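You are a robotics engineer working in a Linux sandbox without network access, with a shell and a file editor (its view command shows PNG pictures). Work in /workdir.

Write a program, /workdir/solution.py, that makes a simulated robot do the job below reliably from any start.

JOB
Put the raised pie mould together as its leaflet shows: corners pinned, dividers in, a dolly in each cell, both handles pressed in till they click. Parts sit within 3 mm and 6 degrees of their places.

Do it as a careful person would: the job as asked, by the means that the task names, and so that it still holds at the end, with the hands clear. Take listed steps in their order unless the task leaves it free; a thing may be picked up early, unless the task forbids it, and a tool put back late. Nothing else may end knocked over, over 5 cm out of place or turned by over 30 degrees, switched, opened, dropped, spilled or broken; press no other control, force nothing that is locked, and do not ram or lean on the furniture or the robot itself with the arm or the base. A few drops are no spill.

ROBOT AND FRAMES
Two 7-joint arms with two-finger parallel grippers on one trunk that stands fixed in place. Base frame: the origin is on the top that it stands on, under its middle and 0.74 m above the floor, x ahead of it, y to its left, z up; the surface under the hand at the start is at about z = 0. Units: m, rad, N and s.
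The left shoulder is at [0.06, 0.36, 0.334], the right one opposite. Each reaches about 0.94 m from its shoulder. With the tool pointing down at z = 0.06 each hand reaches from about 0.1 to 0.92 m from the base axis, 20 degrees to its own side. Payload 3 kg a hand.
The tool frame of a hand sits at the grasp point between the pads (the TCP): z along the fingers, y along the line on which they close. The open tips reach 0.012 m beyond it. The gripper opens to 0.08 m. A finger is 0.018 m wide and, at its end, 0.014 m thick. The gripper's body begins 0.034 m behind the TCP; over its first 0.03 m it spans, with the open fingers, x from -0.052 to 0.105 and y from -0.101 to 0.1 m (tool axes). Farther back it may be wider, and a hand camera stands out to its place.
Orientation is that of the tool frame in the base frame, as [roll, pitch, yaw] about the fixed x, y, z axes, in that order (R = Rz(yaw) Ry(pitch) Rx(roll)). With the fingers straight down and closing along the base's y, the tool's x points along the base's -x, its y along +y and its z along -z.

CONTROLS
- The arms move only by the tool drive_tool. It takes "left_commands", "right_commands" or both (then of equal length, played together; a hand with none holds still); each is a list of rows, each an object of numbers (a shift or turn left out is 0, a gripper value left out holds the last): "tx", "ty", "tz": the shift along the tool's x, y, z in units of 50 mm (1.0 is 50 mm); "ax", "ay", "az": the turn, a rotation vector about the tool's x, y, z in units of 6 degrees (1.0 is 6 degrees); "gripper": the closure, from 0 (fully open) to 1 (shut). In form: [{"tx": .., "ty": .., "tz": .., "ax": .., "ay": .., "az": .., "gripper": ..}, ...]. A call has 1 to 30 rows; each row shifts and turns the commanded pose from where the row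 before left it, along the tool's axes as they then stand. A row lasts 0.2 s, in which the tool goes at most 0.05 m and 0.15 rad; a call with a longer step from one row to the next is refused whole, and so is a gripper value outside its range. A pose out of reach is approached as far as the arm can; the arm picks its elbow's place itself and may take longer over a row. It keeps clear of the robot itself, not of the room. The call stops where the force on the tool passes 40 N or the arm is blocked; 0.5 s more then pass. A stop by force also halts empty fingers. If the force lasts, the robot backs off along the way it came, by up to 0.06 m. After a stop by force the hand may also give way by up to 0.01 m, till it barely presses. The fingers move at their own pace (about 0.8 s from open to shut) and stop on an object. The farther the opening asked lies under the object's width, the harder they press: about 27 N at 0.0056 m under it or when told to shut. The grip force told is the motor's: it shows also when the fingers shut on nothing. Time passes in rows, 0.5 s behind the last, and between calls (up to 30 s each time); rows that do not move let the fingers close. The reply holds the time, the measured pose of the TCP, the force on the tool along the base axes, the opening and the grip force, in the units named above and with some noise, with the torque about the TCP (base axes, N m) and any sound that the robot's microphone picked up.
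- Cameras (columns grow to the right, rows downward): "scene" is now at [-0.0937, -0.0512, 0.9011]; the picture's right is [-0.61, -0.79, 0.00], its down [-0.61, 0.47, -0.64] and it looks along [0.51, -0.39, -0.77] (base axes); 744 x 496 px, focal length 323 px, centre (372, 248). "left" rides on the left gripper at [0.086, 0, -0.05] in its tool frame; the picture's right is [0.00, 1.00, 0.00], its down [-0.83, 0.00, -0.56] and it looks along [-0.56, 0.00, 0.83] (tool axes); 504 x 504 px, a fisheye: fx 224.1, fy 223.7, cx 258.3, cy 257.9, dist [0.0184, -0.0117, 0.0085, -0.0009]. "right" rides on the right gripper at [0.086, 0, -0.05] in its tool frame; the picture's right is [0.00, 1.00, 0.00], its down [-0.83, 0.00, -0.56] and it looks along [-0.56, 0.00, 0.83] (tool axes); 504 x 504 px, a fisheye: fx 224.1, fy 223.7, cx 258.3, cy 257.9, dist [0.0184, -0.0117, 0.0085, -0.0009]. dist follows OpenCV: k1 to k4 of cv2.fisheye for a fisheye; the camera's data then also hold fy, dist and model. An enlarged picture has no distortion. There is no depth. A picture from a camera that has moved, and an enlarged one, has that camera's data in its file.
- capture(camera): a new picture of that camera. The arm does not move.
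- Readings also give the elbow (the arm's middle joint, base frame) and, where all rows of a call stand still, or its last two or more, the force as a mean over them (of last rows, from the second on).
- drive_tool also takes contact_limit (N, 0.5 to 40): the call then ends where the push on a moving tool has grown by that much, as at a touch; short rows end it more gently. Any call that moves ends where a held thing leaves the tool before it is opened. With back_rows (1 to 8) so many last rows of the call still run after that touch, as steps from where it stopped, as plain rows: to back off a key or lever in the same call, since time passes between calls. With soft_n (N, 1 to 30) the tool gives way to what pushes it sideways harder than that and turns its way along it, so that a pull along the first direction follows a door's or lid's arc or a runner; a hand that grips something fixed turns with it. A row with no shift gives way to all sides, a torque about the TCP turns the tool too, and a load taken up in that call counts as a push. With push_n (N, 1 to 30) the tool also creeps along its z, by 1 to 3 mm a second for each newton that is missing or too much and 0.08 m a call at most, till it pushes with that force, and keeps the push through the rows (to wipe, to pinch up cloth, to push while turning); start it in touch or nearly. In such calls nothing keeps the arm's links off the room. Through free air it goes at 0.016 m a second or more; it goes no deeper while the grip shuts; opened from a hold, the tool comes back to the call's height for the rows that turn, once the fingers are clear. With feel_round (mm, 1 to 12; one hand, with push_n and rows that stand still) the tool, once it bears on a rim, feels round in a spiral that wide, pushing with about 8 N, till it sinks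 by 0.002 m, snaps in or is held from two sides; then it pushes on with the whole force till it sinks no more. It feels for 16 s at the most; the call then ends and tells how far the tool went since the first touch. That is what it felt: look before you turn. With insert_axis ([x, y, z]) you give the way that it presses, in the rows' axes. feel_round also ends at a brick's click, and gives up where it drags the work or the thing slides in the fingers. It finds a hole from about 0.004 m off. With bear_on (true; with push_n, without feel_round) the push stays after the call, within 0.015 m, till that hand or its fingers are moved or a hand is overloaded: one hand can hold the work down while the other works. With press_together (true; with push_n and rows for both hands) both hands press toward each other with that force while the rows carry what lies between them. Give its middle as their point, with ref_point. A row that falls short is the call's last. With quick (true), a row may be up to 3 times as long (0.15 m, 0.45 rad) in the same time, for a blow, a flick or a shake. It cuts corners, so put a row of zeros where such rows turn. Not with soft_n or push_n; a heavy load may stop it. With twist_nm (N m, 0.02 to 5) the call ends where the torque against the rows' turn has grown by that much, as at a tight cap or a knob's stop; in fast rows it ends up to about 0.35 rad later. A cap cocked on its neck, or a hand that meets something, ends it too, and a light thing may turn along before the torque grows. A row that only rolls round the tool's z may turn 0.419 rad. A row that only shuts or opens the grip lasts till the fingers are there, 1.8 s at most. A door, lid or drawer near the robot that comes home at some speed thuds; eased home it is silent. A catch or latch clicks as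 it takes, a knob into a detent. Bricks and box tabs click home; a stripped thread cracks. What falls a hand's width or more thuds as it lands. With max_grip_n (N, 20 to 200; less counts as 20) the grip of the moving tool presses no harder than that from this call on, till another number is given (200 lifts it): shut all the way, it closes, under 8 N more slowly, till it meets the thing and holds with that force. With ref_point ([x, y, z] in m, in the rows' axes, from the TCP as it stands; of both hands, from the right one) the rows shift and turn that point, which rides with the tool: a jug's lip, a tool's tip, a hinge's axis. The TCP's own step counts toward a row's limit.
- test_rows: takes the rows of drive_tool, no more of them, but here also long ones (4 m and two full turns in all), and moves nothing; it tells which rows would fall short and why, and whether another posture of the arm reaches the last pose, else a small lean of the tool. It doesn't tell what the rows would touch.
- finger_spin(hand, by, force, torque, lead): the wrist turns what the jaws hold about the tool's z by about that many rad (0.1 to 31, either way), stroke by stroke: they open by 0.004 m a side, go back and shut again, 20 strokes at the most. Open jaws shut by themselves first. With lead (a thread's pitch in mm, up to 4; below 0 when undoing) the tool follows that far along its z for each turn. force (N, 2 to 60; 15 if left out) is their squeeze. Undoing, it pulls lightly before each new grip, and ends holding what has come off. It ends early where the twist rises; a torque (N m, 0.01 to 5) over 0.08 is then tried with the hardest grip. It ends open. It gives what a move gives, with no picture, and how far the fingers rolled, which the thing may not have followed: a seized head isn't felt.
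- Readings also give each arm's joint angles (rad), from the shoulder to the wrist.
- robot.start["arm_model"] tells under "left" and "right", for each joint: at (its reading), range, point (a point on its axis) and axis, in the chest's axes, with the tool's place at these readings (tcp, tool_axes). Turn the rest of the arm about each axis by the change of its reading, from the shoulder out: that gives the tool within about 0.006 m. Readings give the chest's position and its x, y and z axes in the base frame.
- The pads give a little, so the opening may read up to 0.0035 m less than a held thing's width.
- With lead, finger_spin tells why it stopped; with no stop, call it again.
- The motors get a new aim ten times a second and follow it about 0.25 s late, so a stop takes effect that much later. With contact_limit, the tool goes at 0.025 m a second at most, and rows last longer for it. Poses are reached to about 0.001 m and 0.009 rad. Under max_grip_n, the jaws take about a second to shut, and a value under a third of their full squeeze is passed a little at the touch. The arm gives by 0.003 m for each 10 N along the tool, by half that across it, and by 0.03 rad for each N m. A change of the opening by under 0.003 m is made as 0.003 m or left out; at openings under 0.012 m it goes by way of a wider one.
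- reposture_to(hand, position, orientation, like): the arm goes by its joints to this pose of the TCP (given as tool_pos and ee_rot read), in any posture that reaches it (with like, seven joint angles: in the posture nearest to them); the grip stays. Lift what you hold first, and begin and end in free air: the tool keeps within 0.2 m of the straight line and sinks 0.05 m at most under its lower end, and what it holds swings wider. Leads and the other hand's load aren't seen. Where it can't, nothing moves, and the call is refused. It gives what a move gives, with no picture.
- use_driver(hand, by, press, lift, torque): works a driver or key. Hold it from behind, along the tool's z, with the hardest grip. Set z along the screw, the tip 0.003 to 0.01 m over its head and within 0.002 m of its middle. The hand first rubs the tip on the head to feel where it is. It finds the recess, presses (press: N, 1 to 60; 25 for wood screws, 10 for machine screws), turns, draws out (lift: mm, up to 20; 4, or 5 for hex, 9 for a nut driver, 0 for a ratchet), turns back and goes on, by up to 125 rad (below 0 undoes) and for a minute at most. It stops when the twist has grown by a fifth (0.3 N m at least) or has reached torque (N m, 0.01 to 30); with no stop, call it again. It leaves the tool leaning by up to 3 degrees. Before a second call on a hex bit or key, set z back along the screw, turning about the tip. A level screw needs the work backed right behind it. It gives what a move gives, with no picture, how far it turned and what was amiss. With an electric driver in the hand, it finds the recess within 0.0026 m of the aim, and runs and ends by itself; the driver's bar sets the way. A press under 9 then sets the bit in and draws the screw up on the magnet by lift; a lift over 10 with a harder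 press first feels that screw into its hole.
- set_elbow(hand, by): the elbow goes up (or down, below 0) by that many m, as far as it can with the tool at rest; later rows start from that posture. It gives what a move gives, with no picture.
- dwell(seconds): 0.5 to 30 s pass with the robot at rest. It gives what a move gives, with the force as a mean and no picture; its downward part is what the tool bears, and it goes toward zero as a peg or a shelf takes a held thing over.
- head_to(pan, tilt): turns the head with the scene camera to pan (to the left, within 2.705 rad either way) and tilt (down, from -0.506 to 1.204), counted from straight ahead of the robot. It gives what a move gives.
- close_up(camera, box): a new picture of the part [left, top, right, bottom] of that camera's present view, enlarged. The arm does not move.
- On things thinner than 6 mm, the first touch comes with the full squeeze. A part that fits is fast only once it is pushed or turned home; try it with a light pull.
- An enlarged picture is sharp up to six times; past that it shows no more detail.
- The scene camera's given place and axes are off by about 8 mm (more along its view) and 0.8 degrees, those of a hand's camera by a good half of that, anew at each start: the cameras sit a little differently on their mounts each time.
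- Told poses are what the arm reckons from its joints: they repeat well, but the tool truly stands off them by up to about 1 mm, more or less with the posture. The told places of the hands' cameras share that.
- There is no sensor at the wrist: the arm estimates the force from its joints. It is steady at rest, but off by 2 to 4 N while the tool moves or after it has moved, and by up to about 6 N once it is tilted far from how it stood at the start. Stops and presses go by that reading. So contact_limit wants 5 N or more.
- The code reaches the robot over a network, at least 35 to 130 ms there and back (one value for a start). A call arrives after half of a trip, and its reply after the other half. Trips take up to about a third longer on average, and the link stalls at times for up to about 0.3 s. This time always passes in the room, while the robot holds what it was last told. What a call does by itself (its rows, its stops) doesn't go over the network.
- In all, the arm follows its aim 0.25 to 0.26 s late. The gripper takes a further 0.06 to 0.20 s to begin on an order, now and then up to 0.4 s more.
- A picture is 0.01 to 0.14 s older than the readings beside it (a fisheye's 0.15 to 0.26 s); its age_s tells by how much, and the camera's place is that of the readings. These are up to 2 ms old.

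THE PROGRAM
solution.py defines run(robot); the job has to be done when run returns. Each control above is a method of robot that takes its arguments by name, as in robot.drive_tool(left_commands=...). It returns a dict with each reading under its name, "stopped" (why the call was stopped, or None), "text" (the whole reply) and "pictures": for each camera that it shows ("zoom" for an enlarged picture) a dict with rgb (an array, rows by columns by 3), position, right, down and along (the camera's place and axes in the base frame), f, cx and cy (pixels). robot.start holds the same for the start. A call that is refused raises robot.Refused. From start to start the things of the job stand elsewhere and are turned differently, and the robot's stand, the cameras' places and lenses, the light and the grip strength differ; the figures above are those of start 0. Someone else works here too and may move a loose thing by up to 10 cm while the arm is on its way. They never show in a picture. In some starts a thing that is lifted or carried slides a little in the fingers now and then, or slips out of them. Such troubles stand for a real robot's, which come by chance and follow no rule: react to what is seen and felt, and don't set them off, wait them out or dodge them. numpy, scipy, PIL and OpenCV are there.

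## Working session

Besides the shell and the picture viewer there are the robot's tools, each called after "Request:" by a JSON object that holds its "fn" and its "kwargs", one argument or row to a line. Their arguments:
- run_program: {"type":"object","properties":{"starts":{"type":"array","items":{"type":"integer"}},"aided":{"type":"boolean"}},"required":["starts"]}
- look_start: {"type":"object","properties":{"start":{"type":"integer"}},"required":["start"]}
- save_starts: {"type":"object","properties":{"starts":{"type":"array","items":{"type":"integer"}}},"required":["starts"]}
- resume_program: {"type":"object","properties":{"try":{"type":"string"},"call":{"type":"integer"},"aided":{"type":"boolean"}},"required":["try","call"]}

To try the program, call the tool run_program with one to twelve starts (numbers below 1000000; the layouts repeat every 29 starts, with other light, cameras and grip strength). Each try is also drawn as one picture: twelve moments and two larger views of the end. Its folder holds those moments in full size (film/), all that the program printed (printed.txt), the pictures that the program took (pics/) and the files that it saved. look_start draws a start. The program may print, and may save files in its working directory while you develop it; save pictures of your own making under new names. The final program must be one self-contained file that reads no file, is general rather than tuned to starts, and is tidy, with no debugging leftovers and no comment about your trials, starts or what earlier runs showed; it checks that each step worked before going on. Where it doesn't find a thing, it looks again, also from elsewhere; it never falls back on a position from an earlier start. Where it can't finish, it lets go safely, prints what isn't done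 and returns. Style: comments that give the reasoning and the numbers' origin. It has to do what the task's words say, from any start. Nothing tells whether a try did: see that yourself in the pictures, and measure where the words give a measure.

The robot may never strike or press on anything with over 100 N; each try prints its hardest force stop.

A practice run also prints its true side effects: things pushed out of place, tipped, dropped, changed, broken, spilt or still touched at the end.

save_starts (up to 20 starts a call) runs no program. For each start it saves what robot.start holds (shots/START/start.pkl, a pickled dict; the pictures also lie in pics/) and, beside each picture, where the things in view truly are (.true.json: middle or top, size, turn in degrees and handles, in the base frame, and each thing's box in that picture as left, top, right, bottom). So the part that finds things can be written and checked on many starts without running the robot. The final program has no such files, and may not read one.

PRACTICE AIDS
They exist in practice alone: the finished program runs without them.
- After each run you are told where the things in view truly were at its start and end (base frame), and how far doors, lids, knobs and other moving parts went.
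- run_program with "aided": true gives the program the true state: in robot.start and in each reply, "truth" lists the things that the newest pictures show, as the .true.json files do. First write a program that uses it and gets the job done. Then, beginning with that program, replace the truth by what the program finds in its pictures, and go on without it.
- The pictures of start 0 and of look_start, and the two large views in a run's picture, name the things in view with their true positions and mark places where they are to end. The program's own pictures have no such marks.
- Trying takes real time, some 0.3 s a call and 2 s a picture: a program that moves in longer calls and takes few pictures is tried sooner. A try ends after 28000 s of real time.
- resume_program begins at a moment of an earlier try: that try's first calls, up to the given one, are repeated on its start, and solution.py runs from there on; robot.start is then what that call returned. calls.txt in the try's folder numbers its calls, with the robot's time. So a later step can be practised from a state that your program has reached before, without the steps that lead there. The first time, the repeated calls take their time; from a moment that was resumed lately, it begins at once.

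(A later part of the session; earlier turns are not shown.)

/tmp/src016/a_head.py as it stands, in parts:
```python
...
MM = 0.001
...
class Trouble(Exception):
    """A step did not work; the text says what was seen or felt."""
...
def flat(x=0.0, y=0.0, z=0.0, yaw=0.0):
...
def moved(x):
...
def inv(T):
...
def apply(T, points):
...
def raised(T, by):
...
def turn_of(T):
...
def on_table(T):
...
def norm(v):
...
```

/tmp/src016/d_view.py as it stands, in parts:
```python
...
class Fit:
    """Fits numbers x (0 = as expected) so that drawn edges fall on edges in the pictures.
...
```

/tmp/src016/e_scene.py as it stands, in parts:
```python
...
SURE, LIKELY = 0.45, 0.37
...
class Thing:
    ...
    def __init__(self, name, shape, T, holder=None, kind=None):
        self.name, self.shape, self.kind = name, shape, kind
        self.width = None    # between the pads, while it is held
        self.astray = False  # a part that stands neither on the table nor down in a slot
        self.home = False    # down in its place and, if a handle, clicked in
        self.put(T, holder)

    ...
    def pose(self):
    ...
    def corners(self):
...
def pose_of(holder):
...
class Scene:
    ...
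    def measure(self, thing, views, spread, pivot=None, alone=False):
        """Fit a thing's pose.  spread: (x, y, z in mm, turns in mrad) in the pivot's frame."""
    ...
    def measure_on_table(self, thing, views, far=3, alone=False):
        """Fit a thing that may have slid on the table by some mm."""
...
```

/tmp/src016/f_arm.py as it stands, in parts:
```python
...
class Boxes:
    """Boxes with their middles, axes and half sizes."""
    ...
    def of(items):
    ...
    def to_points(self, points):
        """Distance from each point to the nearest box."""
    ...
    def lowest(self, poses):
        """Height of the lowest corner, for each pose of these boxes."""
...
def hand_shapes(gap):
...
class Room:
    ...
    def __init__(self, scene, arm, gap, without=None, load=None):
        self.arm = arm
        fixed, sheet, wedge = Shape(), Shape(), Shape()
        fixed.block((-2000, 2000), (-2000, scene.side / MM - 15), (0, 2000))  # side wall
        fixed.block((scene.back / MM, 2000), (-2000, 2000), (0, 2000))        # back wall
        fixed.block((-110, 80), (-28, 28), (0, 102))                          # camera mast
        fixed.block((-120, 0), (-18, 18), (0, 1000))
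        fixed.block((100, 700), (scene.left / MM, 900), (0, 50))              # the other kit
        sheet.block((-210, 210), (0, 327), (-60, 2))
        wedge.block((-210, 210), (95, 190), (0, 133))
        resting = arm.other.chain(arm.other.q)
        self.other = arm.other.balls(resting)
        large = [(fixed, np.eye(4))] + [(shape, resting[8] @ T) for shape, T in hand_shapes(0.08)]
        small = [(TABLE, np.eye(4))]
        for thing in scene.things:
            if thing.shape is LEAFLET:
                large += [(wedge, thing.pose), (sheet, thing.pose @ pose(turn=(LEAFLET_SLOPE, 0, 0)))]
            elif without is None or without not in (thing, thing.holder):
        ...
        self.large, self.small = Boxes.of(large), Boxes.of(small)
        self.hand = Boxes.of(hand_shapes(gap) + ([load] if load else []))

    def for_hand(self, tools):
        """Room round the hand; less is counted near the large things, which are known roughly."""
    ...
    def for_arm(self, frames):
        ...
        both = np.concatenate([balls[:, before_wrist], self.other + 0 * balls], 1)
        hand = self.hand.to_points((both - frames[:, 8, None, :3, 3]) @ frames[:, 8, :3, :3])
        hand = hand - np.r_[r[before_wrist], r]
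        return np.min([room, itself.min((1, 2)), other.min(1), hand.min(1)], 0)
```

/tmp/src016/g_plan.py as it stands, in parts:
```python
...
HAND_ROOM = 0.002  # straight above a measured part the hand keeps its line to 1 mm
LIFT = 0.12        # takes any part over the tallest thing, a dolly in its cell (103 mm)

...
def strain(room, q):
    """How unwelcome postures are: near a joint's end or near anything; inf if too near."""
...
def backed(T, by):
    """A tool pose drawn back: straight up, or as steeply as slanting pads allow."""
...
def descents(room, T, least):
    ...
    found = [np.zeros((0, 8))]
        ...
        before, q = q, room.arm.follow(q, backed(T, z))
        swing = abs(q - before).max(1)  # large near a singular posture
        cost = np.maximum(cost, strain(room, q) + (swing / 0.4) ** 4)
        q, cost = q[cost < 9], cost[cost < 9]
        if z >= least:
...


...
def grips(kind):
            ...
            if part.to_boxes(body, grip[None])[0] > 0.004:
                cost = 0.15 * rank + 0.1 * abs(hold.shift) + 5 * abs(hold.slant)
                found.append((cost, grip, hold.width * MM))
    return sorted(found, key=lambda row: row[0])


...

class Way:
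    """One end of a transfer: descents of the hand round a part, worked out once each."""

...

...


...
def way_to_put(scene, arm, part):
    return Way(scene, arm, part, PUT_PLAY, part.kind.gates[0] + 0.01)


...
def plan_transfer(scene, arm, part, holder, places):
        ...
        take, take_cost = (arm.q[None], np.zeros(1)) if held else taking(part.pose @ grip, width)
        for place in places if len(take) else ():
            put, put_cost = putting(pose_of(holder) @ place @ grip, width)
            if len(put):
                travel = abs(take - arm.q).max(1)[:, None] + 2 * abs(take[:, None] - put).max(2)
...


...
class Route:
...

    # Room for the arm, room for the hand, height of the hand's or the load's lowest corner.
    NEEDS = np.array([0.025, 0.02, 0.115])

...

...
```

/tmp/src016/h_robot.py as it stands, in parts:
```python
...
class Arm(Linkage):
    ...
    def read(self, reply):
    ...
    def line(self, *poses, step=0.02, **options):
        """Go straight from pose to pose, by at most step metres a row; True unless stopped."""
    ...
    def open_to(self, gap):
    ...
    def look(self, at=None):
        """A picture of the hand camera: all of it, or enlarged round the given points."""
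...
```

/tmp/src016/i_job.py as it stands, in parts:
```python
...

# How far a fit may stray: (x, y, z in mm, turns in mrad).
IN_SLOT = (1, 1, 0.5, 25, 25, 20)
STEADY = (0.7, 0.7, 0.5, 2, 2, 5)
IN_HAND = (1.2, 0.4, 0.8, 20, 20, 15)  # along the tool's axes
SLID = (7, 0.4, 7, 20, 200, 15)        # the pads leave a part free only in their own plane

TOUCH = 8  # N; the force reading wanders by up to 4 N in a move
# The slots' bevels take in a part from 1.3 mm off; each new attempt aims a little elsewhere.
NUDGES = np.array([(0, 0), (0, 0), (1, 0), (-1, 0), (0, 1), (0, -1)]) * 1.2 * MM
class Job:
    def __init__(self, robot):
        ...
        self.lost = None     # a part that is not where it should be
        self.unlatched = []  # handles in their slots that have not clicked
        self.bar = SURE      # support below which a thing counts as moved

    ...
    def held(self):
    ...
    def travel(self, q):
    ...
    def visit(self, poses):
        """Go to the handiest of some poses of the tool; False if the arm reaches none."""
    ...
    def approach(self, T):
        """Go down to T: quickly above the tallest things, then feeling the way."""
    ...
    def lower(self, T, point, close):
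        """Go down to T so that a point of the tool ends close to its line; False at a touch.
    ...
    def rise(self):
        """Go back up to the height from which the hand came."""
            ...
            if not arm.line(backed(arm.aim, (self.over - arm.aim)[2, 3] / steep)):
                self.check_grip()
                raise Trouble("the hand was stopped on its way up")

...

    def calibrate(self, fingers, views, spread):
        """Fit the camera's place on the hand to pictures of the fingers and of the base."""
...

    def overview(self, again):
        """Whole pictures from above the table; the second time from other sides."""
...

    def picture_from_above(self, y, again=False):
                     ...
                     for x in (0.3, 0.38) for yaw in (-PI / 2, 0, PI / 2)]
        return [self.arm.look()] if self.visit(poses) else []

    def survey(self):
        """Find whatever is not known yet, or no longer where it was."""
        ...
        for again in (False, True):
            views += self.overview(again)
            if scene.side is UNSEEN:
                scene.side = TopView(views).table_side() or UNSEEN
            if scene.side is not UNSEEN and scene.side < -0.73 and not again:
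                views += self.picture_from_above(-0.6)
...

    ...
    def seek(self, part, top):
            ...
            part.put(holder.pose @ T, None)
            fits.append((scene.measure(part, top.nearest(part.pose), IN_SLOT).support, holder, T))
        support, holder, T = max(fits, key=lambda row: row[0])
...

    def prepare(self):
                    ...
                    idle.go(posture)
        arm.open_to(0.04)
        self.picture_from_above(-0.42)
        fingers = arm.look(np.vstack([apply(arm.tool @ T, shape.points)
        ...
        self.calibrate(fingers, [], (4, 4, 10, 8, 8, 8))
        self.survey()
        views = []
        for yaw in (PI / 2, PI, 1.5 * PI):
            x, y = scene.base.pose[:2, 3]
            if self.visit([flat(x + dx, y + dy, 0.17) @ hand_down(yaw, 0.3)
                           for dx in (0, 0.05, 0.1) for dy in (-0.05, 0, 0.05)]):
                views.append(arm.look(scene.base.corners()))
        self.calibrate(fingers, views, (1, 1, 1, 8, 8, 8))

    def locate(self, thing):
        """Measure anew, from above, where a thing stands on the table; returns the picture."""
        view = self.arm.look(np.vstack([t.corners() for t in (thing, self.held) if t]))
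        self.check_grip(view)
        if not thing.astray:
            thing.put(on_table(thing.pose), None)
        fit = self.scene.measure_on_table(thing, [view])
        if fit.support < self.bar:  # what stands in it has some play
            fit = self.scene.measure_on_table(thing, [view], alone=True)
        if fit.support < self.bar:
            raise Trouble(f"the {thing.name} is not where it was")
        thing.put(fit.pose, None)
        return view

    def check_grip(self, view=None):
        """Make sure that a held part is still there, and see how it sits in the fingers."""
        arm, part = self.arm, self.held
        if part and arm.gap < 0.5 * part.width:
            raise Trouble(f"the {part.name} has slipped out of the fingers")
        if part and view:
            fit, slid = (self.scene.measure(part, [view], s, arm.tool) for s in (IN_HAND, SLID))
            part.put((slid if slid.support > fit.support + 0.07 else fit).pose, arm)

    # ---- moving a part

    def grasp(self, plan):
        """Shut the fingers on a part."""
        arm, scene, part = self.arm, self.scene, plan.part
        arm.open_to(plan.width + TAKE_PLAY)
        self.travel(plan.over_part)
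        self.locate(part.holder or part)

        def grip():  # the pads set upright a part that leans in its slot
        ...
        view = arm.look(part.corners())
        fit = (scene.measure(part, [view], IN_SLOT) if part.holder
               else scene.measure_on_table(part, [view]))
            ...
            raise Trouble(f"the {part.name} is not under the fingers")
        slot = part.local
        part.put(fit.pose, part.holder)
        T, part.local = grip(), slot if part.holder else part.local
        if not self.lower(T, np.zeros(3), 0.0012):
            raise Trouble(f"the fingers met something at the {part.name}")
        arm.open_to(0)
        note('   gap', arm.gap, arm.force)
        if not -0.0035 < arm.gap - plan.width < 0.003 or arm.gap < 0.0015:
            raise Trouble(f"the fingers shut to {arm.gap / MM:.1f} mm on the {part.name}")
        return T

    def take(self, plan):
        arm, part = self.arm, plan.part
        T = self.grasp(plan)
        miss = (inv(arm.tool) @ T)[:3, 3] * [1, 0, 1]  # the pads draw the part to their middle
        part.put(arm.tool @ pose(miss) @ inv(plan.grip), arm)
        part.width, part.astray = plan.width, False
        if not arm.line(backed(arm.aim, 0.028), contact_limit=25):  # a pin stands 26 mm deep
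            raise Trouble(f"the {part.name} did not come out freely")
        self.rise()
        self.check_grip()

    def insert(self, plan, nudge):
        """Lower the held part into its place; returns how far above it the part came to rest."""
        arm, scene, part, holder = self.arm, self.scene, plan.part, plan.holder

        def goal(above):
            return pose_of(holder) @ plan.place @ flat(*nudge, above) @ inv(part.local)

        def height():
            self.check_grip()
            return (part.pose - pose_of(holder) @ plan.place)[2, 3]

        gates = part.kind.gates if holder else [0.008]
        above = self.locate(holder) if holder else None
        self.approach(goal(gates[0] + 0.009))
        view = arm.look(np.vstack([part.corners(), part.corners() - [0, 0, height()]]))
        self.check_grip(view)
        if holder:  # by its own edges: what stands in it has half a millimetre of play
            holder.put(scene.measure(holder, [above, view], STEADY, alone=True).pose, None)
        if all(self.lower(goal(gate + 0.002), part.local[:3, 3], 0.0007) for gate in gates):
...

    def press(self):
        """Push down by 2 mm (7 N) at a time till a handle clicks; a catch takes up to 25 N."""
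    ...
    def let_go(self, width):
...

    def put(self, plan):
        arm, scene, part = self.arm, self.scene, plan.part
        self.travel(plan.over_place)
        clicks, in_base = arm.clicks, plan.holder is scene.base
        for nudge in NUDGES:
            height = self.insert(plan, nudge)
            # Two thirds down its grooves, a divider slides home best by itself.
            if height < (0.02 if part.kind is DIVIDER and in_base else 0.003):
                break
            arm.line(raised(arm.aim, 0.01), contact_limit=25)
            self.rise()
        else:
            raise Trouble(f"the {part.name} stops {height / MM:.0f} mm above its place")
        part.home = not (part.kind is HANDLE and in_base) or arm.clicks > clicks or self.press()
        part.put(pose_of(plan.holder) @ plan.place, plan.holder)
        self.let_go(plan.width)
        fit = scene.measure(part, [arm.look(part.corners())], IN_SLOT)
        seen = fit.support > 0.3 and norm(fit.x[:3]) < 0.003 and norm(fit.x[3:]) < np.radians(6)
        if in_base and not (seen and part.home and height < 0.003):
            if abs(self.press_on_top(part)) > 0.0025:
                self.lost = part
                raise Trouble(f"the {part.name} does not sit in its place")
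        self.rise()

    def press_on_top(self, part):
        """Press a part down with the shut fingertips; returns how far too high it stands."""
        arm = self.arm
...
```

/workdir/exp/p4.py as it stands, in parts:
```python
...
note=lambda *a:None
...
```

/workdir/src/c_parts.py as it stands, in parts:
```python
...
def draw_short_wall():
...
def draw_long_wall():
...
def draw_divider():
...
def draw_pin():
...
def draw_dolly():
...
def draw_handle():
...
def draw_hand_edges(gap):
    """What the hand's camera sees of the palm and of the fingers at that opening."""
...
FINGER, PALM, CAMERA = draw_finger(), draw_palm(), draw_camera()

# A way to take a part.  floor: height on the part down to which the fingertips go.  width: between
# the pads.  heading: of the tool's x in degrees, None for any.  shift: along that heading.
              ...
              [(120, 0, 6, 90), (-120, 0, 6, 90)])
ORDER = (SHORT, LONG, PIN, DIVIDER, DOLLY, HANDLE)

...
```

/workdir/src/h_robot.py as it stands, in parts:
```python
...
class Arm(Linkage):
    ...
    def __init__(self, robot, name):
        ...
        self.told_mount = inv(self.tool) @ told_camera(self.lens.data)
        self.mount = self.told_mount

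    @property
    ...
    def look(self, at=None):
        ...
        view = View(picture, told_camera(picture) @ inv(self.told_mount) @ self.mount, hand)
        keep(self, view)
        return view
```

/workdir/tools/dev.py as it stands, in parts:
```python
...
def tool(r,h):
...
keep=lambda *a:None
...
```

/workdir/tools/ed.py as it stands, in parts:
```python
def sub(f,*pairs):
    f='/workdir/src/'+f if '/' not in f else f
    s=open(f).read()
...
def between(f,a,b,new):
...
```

```bash
cd /workdir && export OMP_NUM_THREADS=1 && cat exp/p4.py && cat tools/mock.py | head -150 && cat tools/st.py tools/lg.sh
```

```text
exec(open('/workdir/tools/dev.py').read())
note=lambda *a:None
NAMES={'short mould wall':SHORT,'long mould wall':LONG,'corner pin':PIN,'copper divider':DIVIDER,'pie dolly':DOLLY,'mould handle':HANDLE}
def true_scene(s):
    sc=Scene();L,sc.side=pickle.load(open('/workdir/exp/rooms.pkl','rb'))[s];sc.back=.72
    tr=truth(s);of=lambda k:[tpose(t) for t in tr if NAMES.get(t['name']) is k]
    sc.base=Thing('base',BASE,tpose(next(t for t in tr if t['name']=='mould base')))
    def frame(a,b,off):
        a,b=(np.mean([T[:2,3] for T in of(k)],0) for k in (a,b));d=unit(a-b);return flat(*(a-off*d),0,np.arctan2(d[1],d[0])-PI/2)
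    sc.rack=Thing('rack',RACK,frame(LONG,SHORT,.06));sc.block=Thing('block',BLOCK,frame(PIN,HANDLE,.0205))
    sc.things=[Thing('leaflet',LEAFLET,L),Thing('leaflet',LEAFLET,flat(.525,.587,0,-PI/2)),sc.base,sc.rack,sc.block]
    for h,kit in((sc.rack,IN_RACK),(sc.block,IN_BLOCK)): sc.things+=[Thing(k.name,k.shape,h.pose@T,h,k) for k,T in kit]
    sc.things+=[Thing('dolly',DOLLY.shape,T,None,DOLLY) for T in of(DOLLY)]
    sc.left=apply(sc.rack.pose,RACK.corners())[:,1].max()+.02
    return sc
R=Linkage('right');R.q=np.array([0,-.3,0,2.4,0,1.4,0]);R.other=Linkage('left');R.other.q=REST
if __name__=='__main__':
  for s in map(int,sys.argv[1:]):
    sc=true_scene(s);o='';t=time.time()
    for k in ORDER:
        o+=' |'
        while sc.loose(k):
            pl=sc.open_places(k);plan=plan_next(sc,R,k)
            if plan: o+=' %s%.0f'%('R'*(plan.holder is not sc.base),plan.cost);part=plan.part;part.put(pose_of(plan.holder)@plan.place,plan.holder);R.q=plan.over_place
            else: o+=' X';sc.loose(k)[0].put(sc.base.pose@pl[0],sc.base);continue
            if k in(SHORT,LONG,HANDLE) and len(pl)==2:
                p=plan_tow(sc,R,part)
                if p: d=inv(sc.base.pose)@p.place;sc.base.put(p.place,None);o+=f' T{(d[:2,3]*1000).round()}{yaw_of(d):.2f}({p.cost:.0f})'
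    print('%2d'%s,o,'%.0fs'%(time.time()-t),flush=True)
"""mock.py LAYOUT [event ...]: kinematic stand-in to catch errors. events: move:NAME:NPIC:dx:dy  drop:NTAKE:x:y:yaw:rest  slide:NTAKE"""
import os
exec(open('/workdir/exp/p4.py').read().split("if __name__")[0])
_state={};_log=open(f'/tmp/mock{sys.argv[1]}.txt','w')
def note(*a): print(*a,file=_log,flush=True)
COL={'leaflet':(300,298,290),'base':(185,185,185),'rack':(170,120,75),'block':(170,120,75),'dolly':(175,125,80),'pin':(170,135,40),'handle':(35,35,35),'divider':(150,85,55)}
class Mock:
    class Refused(Exception): pass
    def __init__(s,n,ev):
        s.start=pickle.load(open(f'/workdir/shots/{n}/start.pkl','rb'));s.sc=true_scene(n);s.ev=[e.split(':') for e in ev]
        s.L={h:Linkage(h) for h in('left','right')};s.q={h:np.array(s.start[h+'_joint angles']) for h in s.L};s.gap=.08;s.held=None;s.t=0;s.f=0;s.npic=s.ntake=0;s.snapped=[]
        s.aim=s.pose;s.mount=inv(tool(s.start,'right'))@told(s.start['pictures']['right']);s.start.update(s.reply())
    pose=property(lambda s:s.L['right'].chain(s.q['right'])[8])
    def reply(s,stopped=None,text=''):
        s.t+=1;r=dict(stopped=stopped,text=text,time=s.t)
        for h in s.L:
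            T=s.L[h].chain(s.q[h])[8];r.update({h+'_tool_pos':T[:3,3],h+'_ee_rot':Rotation.from_matrix(T[:3,:3]).as_euler('xyz'),h+'_joint angles':s.q[h],h+'_finger_gap':s.gap,h+'_wrist_force':[0,0,s.f]})
        return r
    def reposture_to(s,hand,position,orientation,like):
        s.q[hand]=np.array(like);s.aim=s.pose
        for e in s.ev[:]:
            if e[0]=='slide' and int(e[1])==s.ntake and s.held: s.held.local=pose((.004,0,.005),(0,.15,0))@s.held.local;s.ev.remove(e)
            if e[0]=='drop' and int(e[1])==s.ntake and s.held:
                s.held.put(flat(*map(float,e[2:4]),0,float(e[4]))@s.held.kind.rests[int(e[5])],None);s.held=None;s.gap=0.;s.ev.remove(e);return s.reply('left the tool')
        return s.reply()
    def goto(s,T): s.q['right']=s.L['right'].follow(s.q['right'][None],T)[0]
    def drive_tool(s,right_commands,contact_limit=None,**k):
        assert 1<=len(right_commands)<=30;s.f=0
        for r in right_commands:
            v=np.array([r.get(k,0) for k in('tx','ty','tz','ax','ay','az')]);assert norm(v[:3])<=1 and norm(v[3:])*np.radians(6)<=.15,v
            s.aim=s.aim@pose(v[:3]*.05,v[3:]*np.radians(6));s.goto(s.aim);p=s.held
            if p and s.src is s.sc.base and abs(p.pose[2,3]-s.was[2,3])<.003: s.sc.base.put(on_table(p.pose@inv(s.was)),None)
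            elif p:
                s.src=None;h,T=s.spot(p);d=T[2,3]-p.pose[2,3] if h else -apply(p.pose,p.shape.points)[:,2].min()-.003
                if d>0:
                    s.goto(raised(s.aim,d));s.f=3300*d
                    if contact_limit and s.f>contact_limit: s.aim=s.pose;s.f=0;return s.reply('as was asked')
                    if p.kind is HANDLE and s.f>18 and p not in s.snapped: s.snapped.append(p);return s.reply(None,'heard: snap')
            if 'gripper' in r:
                g=(1-r['gripper'])*.08
                if p and g>s.gap:
                    h,T=s.spot(p);s.held=None;e=norm((p.pose-T)[:3,3])
                    if e>.0015: print('   released',p.name,'%.1f mm off'%(e*1000))
                    p.put(T,h)
                s.gap=g
                if g==0:
                    ys=np.linspace(-.04,.04,321);P=apply(s.pose,np.c_[0*ys,ys,0*ys+.003])
                    for t in s.sc.things:
                        Q=apply(inv(t.pose),P);m=np.any([(Q@pl[:,:3].T+pl[:,3]<0).all(1) for pl in t.shape.solids],0)
                        if t.kind and m.any() and abs(ys[m].mean())<.006:
                            s.held,s.src,s.was=t,t.holder,t.local;t.put(t.pose,s);t.local=flat(y=-ys[m].mean())@t.local;s.gap=np.ptp(ys[m]);s.ntake+=1
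        return s.reply()
    def spot(s,p):
        c=[(s.sc.base,T) for T in p.kind.places]+[(h,T) for h,kit in((s.sc.rack,IN_RACK),(s.sc.block,IN_BLOCK)) for k,T in kit if k is p.kind]
        for h,T in c:
            T=h.pose@T;n=2*PI/(p.kind.turns or 1000) if p.kind is not LONG else PI
            if norm((T-p.pose)[:2,3])<.006: return h,T@flat(yaw=n*round(yaw_of(inv(T)@p.pose)/n))
        return None,on_table(p.pose) if tilt_of(p.pose)<.2 else p.pose
    def rays(s,u,v):
        d=s.start['pictures']['right'];x,y=(u+.5-d['cx'])/d['f'],(v+.5-d['cy'])/d['fy'];r=np.hypot(x,y)+1e-9;a=r
        for _ in range(4): a=r/np.polyval([*d['dist'][::-1],1],a*a)
        return np.stack([x/r*np.sin(a),y/r*np.sin(a),np.cos(a)],-1)
    def shoot(s,C,D,pic):
        s.npic+=1
        for e in s.ev:
            if e[0]=='move' and int(e[2])==s.npic: t=max((t for t in s.sc.things if t.name==e[1] and not t.holder),key=lambda t:t.pose[1,3]);t.put(flat(*map(float,e[3:5]))@t.pose@flat(yaw=.2),None)
        D=(D.reshape(-1,3)@C[:3,:3].T).astype('f4');e=C[:3,3];z=np.where(D[:,2]<-.01,-e[2]/np.minimum(D[:,2],-.01),9);im=np.where((e[1]+z*D[:,1]<s.sc.side)[:,None],70.,np.full((len(D),3),125.))
        for sh,T,c in [(t.shape,t.pose,COL.get(t.name,(70,70,74))) for t in s.sc.things]+[(sh,s.pose@T,(45,45,45)) for sh,T in hand_shapes(s.gap)[:3]]:
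            lo,hi=sh.bounds();m=apply(T,(lo+hi)/2)-e;I=np.flatnonzero(m@m-np.maximum(D@m,0)**2<norm(hi-lo)**2/4);d=D[I]@T[:3,:3];o=apply(inv(T),e)
            for pl in sh.solids:
                rate=d@pl[:,:3].T+1e-9;t=-(pl[:,:3]@o+pl[:,3])/rate;en=np.where(rate<0,t,0);k=en.argmax(1);en=en.max(1);hit=(en<np.where(rate>0,t,9).min(1))&(en<z[I])&(en>0)
                z[I[hit]]=en[hit];im[I[hit]]=np.outer(.75+pl[k[hit],:3]@T[:3,:3].T@[.13,.05,.27],c)
                if sh in(BASE,RACK,BLOCK):
                    uv=np.rint((o+d[hit]*en[hit,None])[:,:2]*5000+750).astype(int);im[I[hit]]*=SLOT[sh][uv[:,1],uv[:,0],None]
        im=cv2.GaussianBlur(im.reshape(504,504,3),(0,0),.7)+RNG.normal(size=(504,504,3))
        return {**pic,'rgb':im.clip(0,255).astype(np.uint8),'position':C[:3,3],'right':C[:3,0],'down':C[:3,1],'along':C[:3,2]}
    def capture(s,camera): return {'pictures':{camera:s.shoot(s.pose@s.mount,s.rays(*np.meshgrid(*[np.arange(504.)]*2)),s.start['pictures']['right'])}}
    def close_up(s,camera,box):
        assert box[2]>box[0]+10 and box[3]>box[1]+10,box
        a=s.rays(np.mean(box[::2]),np.mean(box[1::2]));r=unit(np.cross([0,1,0],a));Q=np.eye(4);Q[:3,:3]=np.c_[r,np.cross(a,r),a];f=252/np.tan(max(box[2]-box[0],box[3]-box[1])/448)
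        u,v=np.meshgrid(*[np.arange(504)-251.5]*2);return {'pictures':{'zoom':s.shoot(s.pose@s.mount@Q,unit(np.stack([u,v,f+0*u],-1)),dict(f=f,cx=252,cy=252))}}
_cal=Job.calibrate;Job.calibrate=lambda s,f,v,sp:_cal(s,f,v,np.full(6,.01))
SLOT={}
for sh in(BASE,RACK,BLOCK):
    m=np.zeros((1500,1500),np.uint8);P=sh.points[(abs(sh.points[:,:2])<sh.bounds()[1][:2]-.002).all(1),:2];uv=np.rint(P*5000+750).astype(np.int32);m[uv[:,1],uv[:,0]]=1
    lab=cv2.connectedComponents(cv2.dilate(m,np.ones((13,13))))[1][uv[:,1],uv[:,0]];SLOT[sh]=np.ones((1500,1500),'f4')
    for k in set(lab): cv2.fillConvexPoly(SLOT[sh],cv2.convexHull(uv[lab==k]),.4)
if __name__=='__main__':
    m=Mock(int(sys.argv[1]),sys.argv[2:]);t=time.time();run(m)
    print(sys.argv[1:],'on base',len(m.sc.riders(m.sc.base)),'snapped',len(m.snapped),'calls',m.t,'pics',m.npic,'%.0fs'%(time.time()-t))
# st.py runglob: insertion attempts per part
import re,glob,sys,numpy as np
for f in sorted(glob.glob('/workdir/runs/%s*/log.txt'%sys.argv[1])):
    out=[]
    for blk in open(f).read().split(' MOVE ')[1:]:
        h=[float(x.split()[2]) for x in re.findall(r'seat \[(.*?)\]',blk)]
        out.append({'sh':'S','lo':'L','pi':'P','di':'V','do':'D','ha':'H'}[blk[:2]]+('' if ' base ' in blk[:20] else '*')+','.join('%d'%round(v) for v in h if v>1.5 or len(h)>1)+'b'*blk.count('binds')+'p'*blk.count('patted')+'!'*blk.count('TROUBLE'))
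    print(f.split('/')[-2][4:],' '.join(out))
#!/bin/bash
# lg.sh RUN from to
f=$(ls -d /workdir/runs/*$1 | tail -1)/log.txt
grep -v "score\|route\|leaflet" $f | awk -v a=$2 -v b=$3 '{n=substr($1,2)+0} n>=a&&n<=b' | sed 's/  */ /g' | cut -c1-${4:-150}
```

```bash
cd /workdir && export OMP_NUM_THREADS=1 && python3 - <<'E'
exec(open('/workdir/tools/ed.py').read())
between('c_parts.py','# A way to take a part.','ORDER = (','''# A way to take a part.  floor: height on the part down to which the fingertips go; the deeper,
# the farther a part can slide before it is lost.  width: between the pads.  heading: of the
# tool's x in degrees, None for any.  shift: along that heading.  slant: of the line on which
# the fingers close; with it, the tips go 4 mm beyond the floor.
Hold = collections.namedtuple("Hold", "floor width heading shift slant", defaults=(0, 0, 0))


class Kind:
    """A sort of part.

    turns:  in how many turns about the upright it fits its place; None for any
    gates:  heights above its place at which it has to meet a slot, a hole or a groove
    wobble: by how many mrad it may turn in a slot, about its own x, y and z
    places: (x, y, z, yaw in degrees) on the base, from the leaflet's plan
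    sunk:   how deep it stands in its place, so that no finger can hold it below that
    """

    def __init__(self, name, shape, holds, turns, gates, wobble, places, sunk=0):
        self.name, self.shape, self.holds, self.turns = name, shape, holds, turns
        self.gates, self.sunk = np.array(gates) * MM, sunk * MM
        self.play = (0.8, 0.8, 0.5, *wobble)
        self.places = [in_mm(*place) for place in places]


def in_mm(x, y, z, yaw=0):
    return flat(x * MM, y * MM, z * MM, np.radians(yaw))


SHORT = Kind("short wall", draw_short_wall(), [Hold(42, 4), Hold(48, 4)], turns=2, gates=[8],
             wobble=(30, 3, 15), places=[(90, 0, 6, 90), (-90, 0, 6, 90)])
LONG = Kind("long wall", draw_long_wall(), [Hold(42, 4), Hold(48, 4)], turns=1, gates=[32, 8],
            wobble=(30, 2, 8), places=[(0, 32, 6, 0), (0, -32, 6, 180)])
PIN = Kind("pin", draw_pin(), [Hold(60, 14, None)], turns=None, gates=[67], wobble=(25, 25, 0),
           places=[(x, y, 7) for x in (90, -90) for y in (32, -32)], sunk=67)
DIVIDER = Kind("divider", draw_divider(), [Hold(51, 3), Hold(60, 3)], turns=2, gates=[60],
               wobble=(30, 3, 12), places=[(29, 0, 14, 90), (-29, 0, 14, 90)])
# The knob's two cones face each other at 0.72 rad: held so, the hand fits into a corner.
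DOLLY = Kind("dolly", draw_dolly(),
             [Hold(63, 27, None), Hold(71, 27, None),
              Hold(78, 28, None, 0, 0.72), Hold(78, 28, None, 0, -0.72)], turns=4, gates=[78],
             wobble=(3, 3, 30), places=[(0, 0, 14), (59, 0, 14), (-59, 0, 14)])
# Beside the short wall there is room only for fingers that hold a handle by its ends.
HANDLE = Kind("handle", draw_handle(),
              [Hold(12, 48, 90), Hold(17, 48, 90), Hold(22, 48, 90), Hold(24, 48, 90, 4),
               Hold(24, 48, 90, -4), Hold(12, 16), Hold(20, 16)], turns=2, gates=[8],
              wobble=(5, 3, 25), places=[(120, 0, 6, 90), (-120, 0, 6, 90)])
''')
sub('f_arm.py','''        self.hand = Boxes.of(hand_shapes(gap) + ([load] if load else []))
''','''        self.hand = Boxes.of(hand_shapes(gap) + ([load] if load else []))
        self.palm = Boxes.of([(PALM, np.eye(4))])
''','''        hand = self.hand.to_points((both - frames[:, 8, None, :3, 3]) @ frames[:, 8, :3, :3])
        hand = hand - np.r_[r[before_wrist], r]
''','''        both = (both - frames[:, 8, None, :3, 3]) @ frames[:, 8, :3, :3]
        # The drive stops by itself where the palm comes within 35 mm of the robot.
        hand = np.minimum(self.hand.to_points(both), self.palm.to_points(both) - 0.026)
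        hand = hand - np.r_[r[before_wrist], r]
''')
sub('g_plan.py','LIFT = 0.12        # takes any part over the tallest thing, a dolly in its cell (103 mm)','LIFT = 0.13        # takes a part well over the tallest thing, a dolly in its cell (103 mm)',
'''        swing = abs(q - before).max(1)  # large near a singular posture
        cost = np.maximum(cost, strain(room, q) + (swing / 0.4) ** 4)
''','''        # Near a singular posture the elbow swings far, or flips, in a short move of the tool.
        swing = abs(q - before).max(1) / 0.4
        flip = 0.45 / np.hypot(np.sin(q[:, 1]), np.cos(q[:, 2]))
        cost = np.maximum(cost, strain(room, q) + swing ** 4 + flip ** 4)
''','''                cost = 0.15 * rank + 0.1 * abs(hold.shift) + 5 * abs(hold.slant)
''','''                cost = 0.15 * (rank + hold.floor - kind.holds[0].floor)
                cost += 0.1 * abs(hold.shift) + 3 * abs(hold.slant)
''','''class Way:
''','''def early(kind, grip):
    """How far above its place a part is let go because the fingers are in its way."""
    tips = Boxes.of(hand_shapes(0)[:2]).lowest(grip[None])[0]
    return max(kind.sunk + 0.0025 - tips, 0)


class Way:
''','putting(pose_of(holder) @ place @ grip, width)\n            if len(put)','putting(raised(pose_of(holder) @ place @ grip, above), width)\n            if len(put)',
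'''        for place in places if len(take) else ():
''','''        above = early(kind, grip)
        for place in places if len(take) else ():
''','part.kind.gates[0] + 0.01)','part.kind.gates[0] + 0.02)','0.025, 0.02, 0.115]','0.025, 0.02, 0.125]')
sub('h_robot.py','        self.mount = self.told_mount\n','        self.mount, self.calibrated = self.told_mount, False\n','''        keep(self, view)
        return view''','''        keep(self, view)
        return view

    def calibrate(self):
        """Find where the camera truly sits from its pictures of the hand; True if that worked."""
        views = []
        for gap in (0.08, 0.04):
            self.open_to(gap)
            views.append((self.look(), draw_hand_edges(self.gap)))
        fingers = apply(self.tool, np.array([(0, -0.03, 0.02), (0, 0.03, -0.03)]))
        views.append((self.look(fingers), views[-1][1]))
        mount = self.told_mount
        for spread in ((5, 5, 8, 8, 8, 8), (1, 1, 2, 8, 8, 8)):  # the task's figures, in mm and mrad
            fit = Fit([(view, edges, lambda x: inv(mount @ moved(x)), []) for view, edges in views],
                      np.array(spread) * 0.001)
            mount = mount @ moved(fit.x)
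            note('calibrate', (fit.x * 1000).round(1), fit.support)
        if fit.support > SURE:
            self.mount, self.calibrated = mount, True
        return self.calibrated''')
between('i_job.py','# How far a fit may stray','TOUCH = 8','''# How far a fit may stray: (x, y, z in mm, turns in mrad).
STEADY = (0.7, 0.7, 0.5, 2, 2, 5)
SLID = (0.8, 0.8, 2.5, 10, 10, 5)
TWISTED = (1, 1, 1, 50, 50, 20)

''')
between('i_job.py','    def calibrate(self, fingers','    def overview','')
sub('i_job.py','''        return [self.arm.look()] if self.visit(poses) else []
''','''        ready = self.visit(poses) and (self.arm.calibrated or self.arm.calibrate())
        return [self.arm.look()] if ready else []
''','''            views += self.overview(again)
''','''            views += self.overview(again)
            if not views:
                continue
''','IN_SLOT).support, holder, T))','part.kind.play).support, holder, T))',
"        self.unlatched = []  # handles in their slots that have not clicked\n","",
'fit = (scene.measure(part, [view], IN_SLOT) if part.holder','fit = (scene.measure(part, [view], part.kind.play) if part.holder')
between('i_job.py','        arm.open_to(0.04)\n        self.picture_from_above(-0.42)','    # ---- moving a part','''        self.survey()

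    def locate(self, thing):
        """Measure anew, from above, where a thing stands on the table; returns the picture."""
        view = self.arm.look(thing.corners())
        if not thing.astray:
            thing.put(on_table(thing.pose), None)
        fit = self.scene.measure_on_table(thing, [view])
        if fit.support < self.bar:  # what stands in it has some play
            fit = self.scene.measure_on_table(thing, [view], alone=True)
        if fit.support < self.bar:
            raise Trouble(f"the {thing.name} is not where it was")
        thing.put(fit.pose, None)
        return view

    def feel_grip(self):
        if self.held and self.arm.gap < 0.5 * self.held.width:
            raise Trouble(f"the {self.held.name} has slipped out of the fingers")

    def see_grip(self, view):
        """Measure how the held part sits in the fingers: as it was taken, slid down or twisted.

        Seen edge-on, a plate fits the picture in many poses.  So the pose in which it was
        taken is given up only for one that fits clearly better.
        """
        arm, part = self.arm, self.held
        self.feel_grip()

        def fit(down, spread):
            part.put(arm.tool @ part.taken @ flat(z=-down), arm)
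            pads = pose((arm.tool - part.pose)[:3, 3]) @ part.pose
            return self.scene.measure(part, [view], spread, pads)

        tilt = 12 if part.kind is PIN else 4  # flat pads align all but a pin's short head
        best = fit(0, (0.6, 0.6, 0.7, tilt, tilt, 5))
        others = [fit(down, SLID) for down in (0.003, 0.008, 0.013, 0.018)] + [fit(0, TWISTED)]
        other = max(others, key=lambda f: f.support - 0.04 * (f is others[-1]))
        if other.support > best.support + 0.09:
            best, part.taken = other, inv(arm.tool) @ other.pose
            note('   SLID', others.index(other), (other.x * 1000).round(1))
        part.put(best.pose, arm)

''')
between('i_job.py','        slot = part.local\n','    def press(self)','''        slot = part.local
        part.put(fit.pose, part.holder)
        T, part.local = grip(), slot if part.holder else part.local
        if not self.lower(T, np.zeros(3), 0.0012):
            raise Trouble(f"the fingers met something at the {part.name}")
        arm.open_to(0)
        note('   gap', arm.gap, arm.force)
        if not -0.0035 < arm.gap - plan.width < 0.003 or arm.gap < 0.0015:
            raise Trouble(f"the fingers shut to {arm.gap / MM:.1f} mm on the {part.name}")
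        return fit.pose

    def take(self, plan):
        arm, part = self.arm, plan.part
        stood = self.grasp(plan)
        miss = inv(arm.tool) @ stood @ plan.grip
        # The pads draw the part into their middle plane; within that it stays as it stood.
        part.taken = pose(miss[:3, 3] * [1, 0, 1], turn_of(miss) * [0, 1, 0]) @ inv(plan.grip)
        part.put(arm.tool @ part.taken, arm)
        part.width, part.astray = plan.width, False
        if not arm.line(backed(arm.aim, 0.028), contact_limit=25):  # a pin stands 26 mm deep
            raise Trouble(f"the {part.name} did not come out freely")
        self.rise()
        self.feel_grip()

    def insert(self, plan, nudge):
        """Lower the held part into its place; True if it went all the way."""
        arm, scene, part, holder = self.arm, self.scene, plan.part, plan.holder

        def goal(above):
            return pose_of(holder) @ plan.place @ flat(*nudge, above) @ inv(part.local)

        def height():
            self.feel_grip()
            return (part.pose - pose_of(holder) @ plan.place)[2, 3]

        def look_down(by):
            view = arm.look(np.vstack([part.corners(), part.corners() - [0, 0, by]]))
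            self.see_grip(view)
            return view

        gates = part.kind.gates if holder else [0.008]
        look_down(0.015)
        above = self.locate(holder) if holder else None
        self.approach(goal(gates[0] + 0.009))
        view = look_down(height())
        if holder:  # by its own edges: what stands in it has half a millimetre of play
            holder.put(scene.measure(holder, [above, view], STEADY, alone=True).pose, None)
        if not all(self.lower(goal(gate + 0.003), part.local[:3, 3], 0.0007) for gate in gates):
            note('   seat', (inv(pose_of(holder) @ plan.place) @ part.pose)[:3, 3] * 1000, arm.force)
            return False
        short = early(part.kind, inv(part.local))
        if short:
            return arm.line(raised(arm.aim, short - height()), contact_limit=TOUCH)
        # The hand aims 4 mm too deep: only a part that bears on its seat holds it back.
        for force in (TOUCH, 2 * TOUCH):
            arm.line(raised(arm.aim, min(0.004 - height(), -0.001)),
                     *[raised(arm.aim, -height() - k * MM) for k in (-2, 0, 2, 4)], contact_limit=force)
            # Part way in, a push takes it off the bevel; a divider would wedge between the walls.
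            if not 0.002 < height() < gates[-1] - 0.002 or part.kind is DIVIDER:
                break
            note('   binds', height())
        note('   seat', (inv(pose_of(holder) @ plan.place) @ part.pose)[:3, 3] * 1000, arm.force)
        seated = -0.0028 < height() < 0.0035
        arm.line(arm.tool)
        return seated

''')
between('i_job.py','    def put(self, plan)','    def press_on_top','''    def put(self, plan):
        arm, scene, part = self.arm, self.scene, plan.part
        clicks, in_base = arm.clicks, plan.holder is scene.base
        for nudge in NUDGES:
            self.travel(plan.over_place)
            if self.insert(plan, nudge) or arm.clicks > clicks:
                break
            arm.line(raised(arm.aim, 0.01), contact_limit=25)
            self.rise()
        else:
            raise Trouble(f"the {part.name} does not go into its place")
        part.home = not (part.kind is HANDLE and in_base) or arm.clicks > clicks or self.press()
        short = early(part.kind, inv(part.local))
        part.put(pose_of(plan.holder) @ plan.place, plan.holder)
        self.let_go(plan.width)
        seen = False
        if not short:
            fit = scene.measure(part, [arm.look(part.corners())], part.kind.play)
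            seen = fit.support > LIKELY and norm(fit.x[:3]) < 0.003 and norm(fit.x[3:]) < np.radians(6)
        if in_base and not (seen and part.home):
            if abs(self.press_on_top(part)) > 0.0025:
                self.lost = part
                raise Trouble(f"the {part.name} does not sit in its place")
        self.rise()

''')
sub('i_job.py','self.check_grip()\n                raise','self.feel_grip()\n                raise')
sub('e_scene.py','''        self.width = None    # between the pads, while it is held
''','''        self.width = None    # between the pads, while it is held
        self.taken = None    # its pose in the hand as the fingers shut, or after a slide
''')
E
(python3 exp/p4.py $(seq 0 2 28) > /tmp/p0.txt & python3 exp/p4.py $(seq 1 2 27) > /tmp/p1.txt; wait); sort -n /tmp/p0.txt /tmp/p1.txt
```

```text
Still running in the background as job /tmp/bash_jobs.1000/b49057cc6caf (pid 5301).
```

```bash
cat /tmp/bash_jobs.1000/b49057cc6caf/std* | sed 's/  */ /g'
```

```text
 0 | 2 3 | 1 2 | 1 1 1 2 | 2 X | 4 2 2 | 3 3 45s
 1 | 1 1 | 1 3 | 1 1 2 3 | 3 2 | 4 7 4 | 4 5 50s
 2 | 1 2 | 1 3 | 1 2 2 3 | 2 4 | 4 3 6 | 3 R3 4 59s
 3 | 1 2 | 1 3 | 1 1 2 3 | 1 1 | 3 2 10 | 3 R4 6 49s
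 4 | 1 2 | 1 2 | 1 1 1 2 | 1 3 | 2 4 4 | 4 3 34s
 5 | 1 1 | 1 4 | 2 1 3 3 | 1 1 | 2 5 6 | 3 R5 5 49s
 6 | 1 1 | 0 2 | 1 1 1 2 | 1 0 | 3 4 | 3 R4 4 36s
 7 | 2 2 | 3 8 | 2 3 3 4 | 2 2 | 3 9 5 | 3 4 65s
 8 | 2 T[75. 0.]-0.00(1) 6 | 1 3 | 1 1 3 3 | 3 R8 3 | 1 2 3 | 3 R1 10 81s
 9 | 2 T[-90. 0.]-0.00(1) 6 | 1 T[ 15. -120.]-0.00(0) 2 | 1 1 3 3 | 1 2 | 3 2 5 | 3 R2 10 79s
10 | 1 2 | 2 3 | 1 2 2 3 | 1 2 | 3 2 6 | 3 6 55s
11 | 1 T[75. -0.]-0.00(0) 3 | 1 1 | 1 1 3 3 | 1 2 | 2 1 4 | 4 R4 10 70s
12 | 2 5 | 2 T[-0. -0.]0.30(0) 2 | 1 1 2 3 | 2 5 | 3 2 2 | 4 R3 7 81s
13 | 2 9 | 2 T[ 15. -45.]0.00(1) 3 | 1 1 3 3 | 2 6 | 2 2 3 | 4 9 64s
14 | 1 T[-75. 0.]0.00(0) 3 | 1 1 | 1 1 3 3 | 1 2 | 3 4 5 | 3 9 56s
15 | 1 2 | 1 3 | 1 2 2 3 | 1 1 | 4 2 10 | 3 R5 6 45s
16 | 2 5 | 2 4 | 1 1 1 2 | 2 7 | 4 2 1 | 3 4 44s
17 | 2 T[-60. 0.]0.00(0) 5 | 2 3 | 1 1 3 3 | 2 6 | 2 2 3 | 3 R2 9 78s
18 | 1 T[-15. 0.]0.00(0) 3 | 2 2 | 1 1 3 3 | 1 4 | 2 7 3 | 4 R2 8 59s
19 | 2 X | 2 T[ 45. -30.]-0.00(2) 2 | 1 1 3 3 | 2 6 | 4 3 | 4 10 57s
20 | 4 5 | X X | 3 3 4 6 | 4 6 | 4 9 8 | 3 R2 8 90s
21 | 2 T[90. 0.]0.00(1) 5 | 1 2 | 1 1 3 3 | 1 3 | 2 3 5 | 3 10 62s
22 | 1 1 | 0 2 | 1 1 2 2 | 1 0 | 3 5 R7 2 | 3 R3 2 45s
23 | 1 1 | 1 1 | 1 2 1 2 | 1 1 | 4 3 R7 1 | 5 R6 6 53s
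24 | 4 T[-60. 0.]0.00(2) 5 | 3 T[-15. 60.]0.00(2) 3 | 1 2 2 3 | 2 6 | 5 2 8 | 4 R4 9 70s
25 | 2 5 | 4 3 | 1 1 3 3 | 2 6 | 2 2 3 | 3 R2 7 74s
26 | 1 1 | 1 2 | 2 1 2 2 | 2 1 | 2 5 R9 3 | 4 8 46s
27 | 2 T[-15. 0.]0.00(0) 4 | 2 2 | 1 1 3 3 | 2 R6 2 | 1 2 4 | 3 8 66s
28 | 1 2 | 1 1 | 1 1 1 2 | 1 3 | 4 1 | 3 R2 3 40s
```

```bash
cd /workdir && export OMP_NUM_THREADS=1 && cat > exp/p5.py <<'E'
# p5.py "a=>b;;c=>d" layouts : try source variants
import sys,builtins
subs=[x.split('=>') for x in sys.argv.pop(1).split(';;') if x];_open=open
import io
def open(f,*a):
    if str(f).startswith('/workdir/src/'):
        s=_open(f).read()
        for x,y in subs: s=s.replace(x,y)
        return io.StringIO(s)
    return _open(f,*a)
exec(open('/workdir/exp/p4.py').read().replace('for k in ORDER:','for k in ORDER[:int(__import__("os").environ.get("N",6))]:'))
E
(for v in "cost < 9=>cost < 25" "gates[0] + 0.02)=>gates[0] + 0.01)"; do echo $v; N=4 python3 exp/p5.py "$v" 0 19 20; done > /tmp/p0.txt & for v in "- 0.026)=>- 0.0)" "LIFT = 0.13=>LIFT = 0.12"; do echo $v; N=4 python3 exp/p5.py "$v" 0 19 20; done > /tmp/p1.txt; wait); cat /tmp/p0.txt /tmp/p1.txt
```

```text
cost < 9=>cost < 25
 0  | 2 3 | 1 2 | 1 1 1 2 | 2 X 22s
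19  | 2 X | 2 T[ 45. -30.]-0.00(2) 2 | 1 1 3 3 | 2 6 45s
20  | 4 5 | X X | 3 3 4 6 | 4 6 35s
gates[0] + 0.02)=>gates[0] + 0.01)
 0  | 2 3 | 1 2 | 1 1 1 2 | 2 X 21s
19  | 2 X | 2 T[ 45. -30.]-0.00(2) 2 | 1 1 3 3 | 2 6 43s
20  | 4 5 | X X | 3 3 4 6 | 4 6 36s
- 0.026)=>- 0.0)
 0  | 2 3 | 1 2 | 1 1 1 2 | 2 6 21s
19  | 2 T[30.  0.]-0.00(1) 9 | 2 T[ 15. -30.]-0.00(1) 2 | 1 1 3 3 | 2 6 48s
20  | 4 T[45.  0.]-0.00(3) 5 | 3 T[ -0. -45.]-0.00(5) 6 | 2 3 3 4 | 2 3 36s
LIFT = 0.13=>LIFT = 0.12
 0  | 2 3 | 1 2 | 1 1 1 2 | 2 X 22s
19  | 2 X | 2 T[ 45. -30.]-0.00(2) 2 | 1 1 3 3 | 2 6 44s
20  | 4 5 | X X | 3 4 4 6 | 4 6 35s
```

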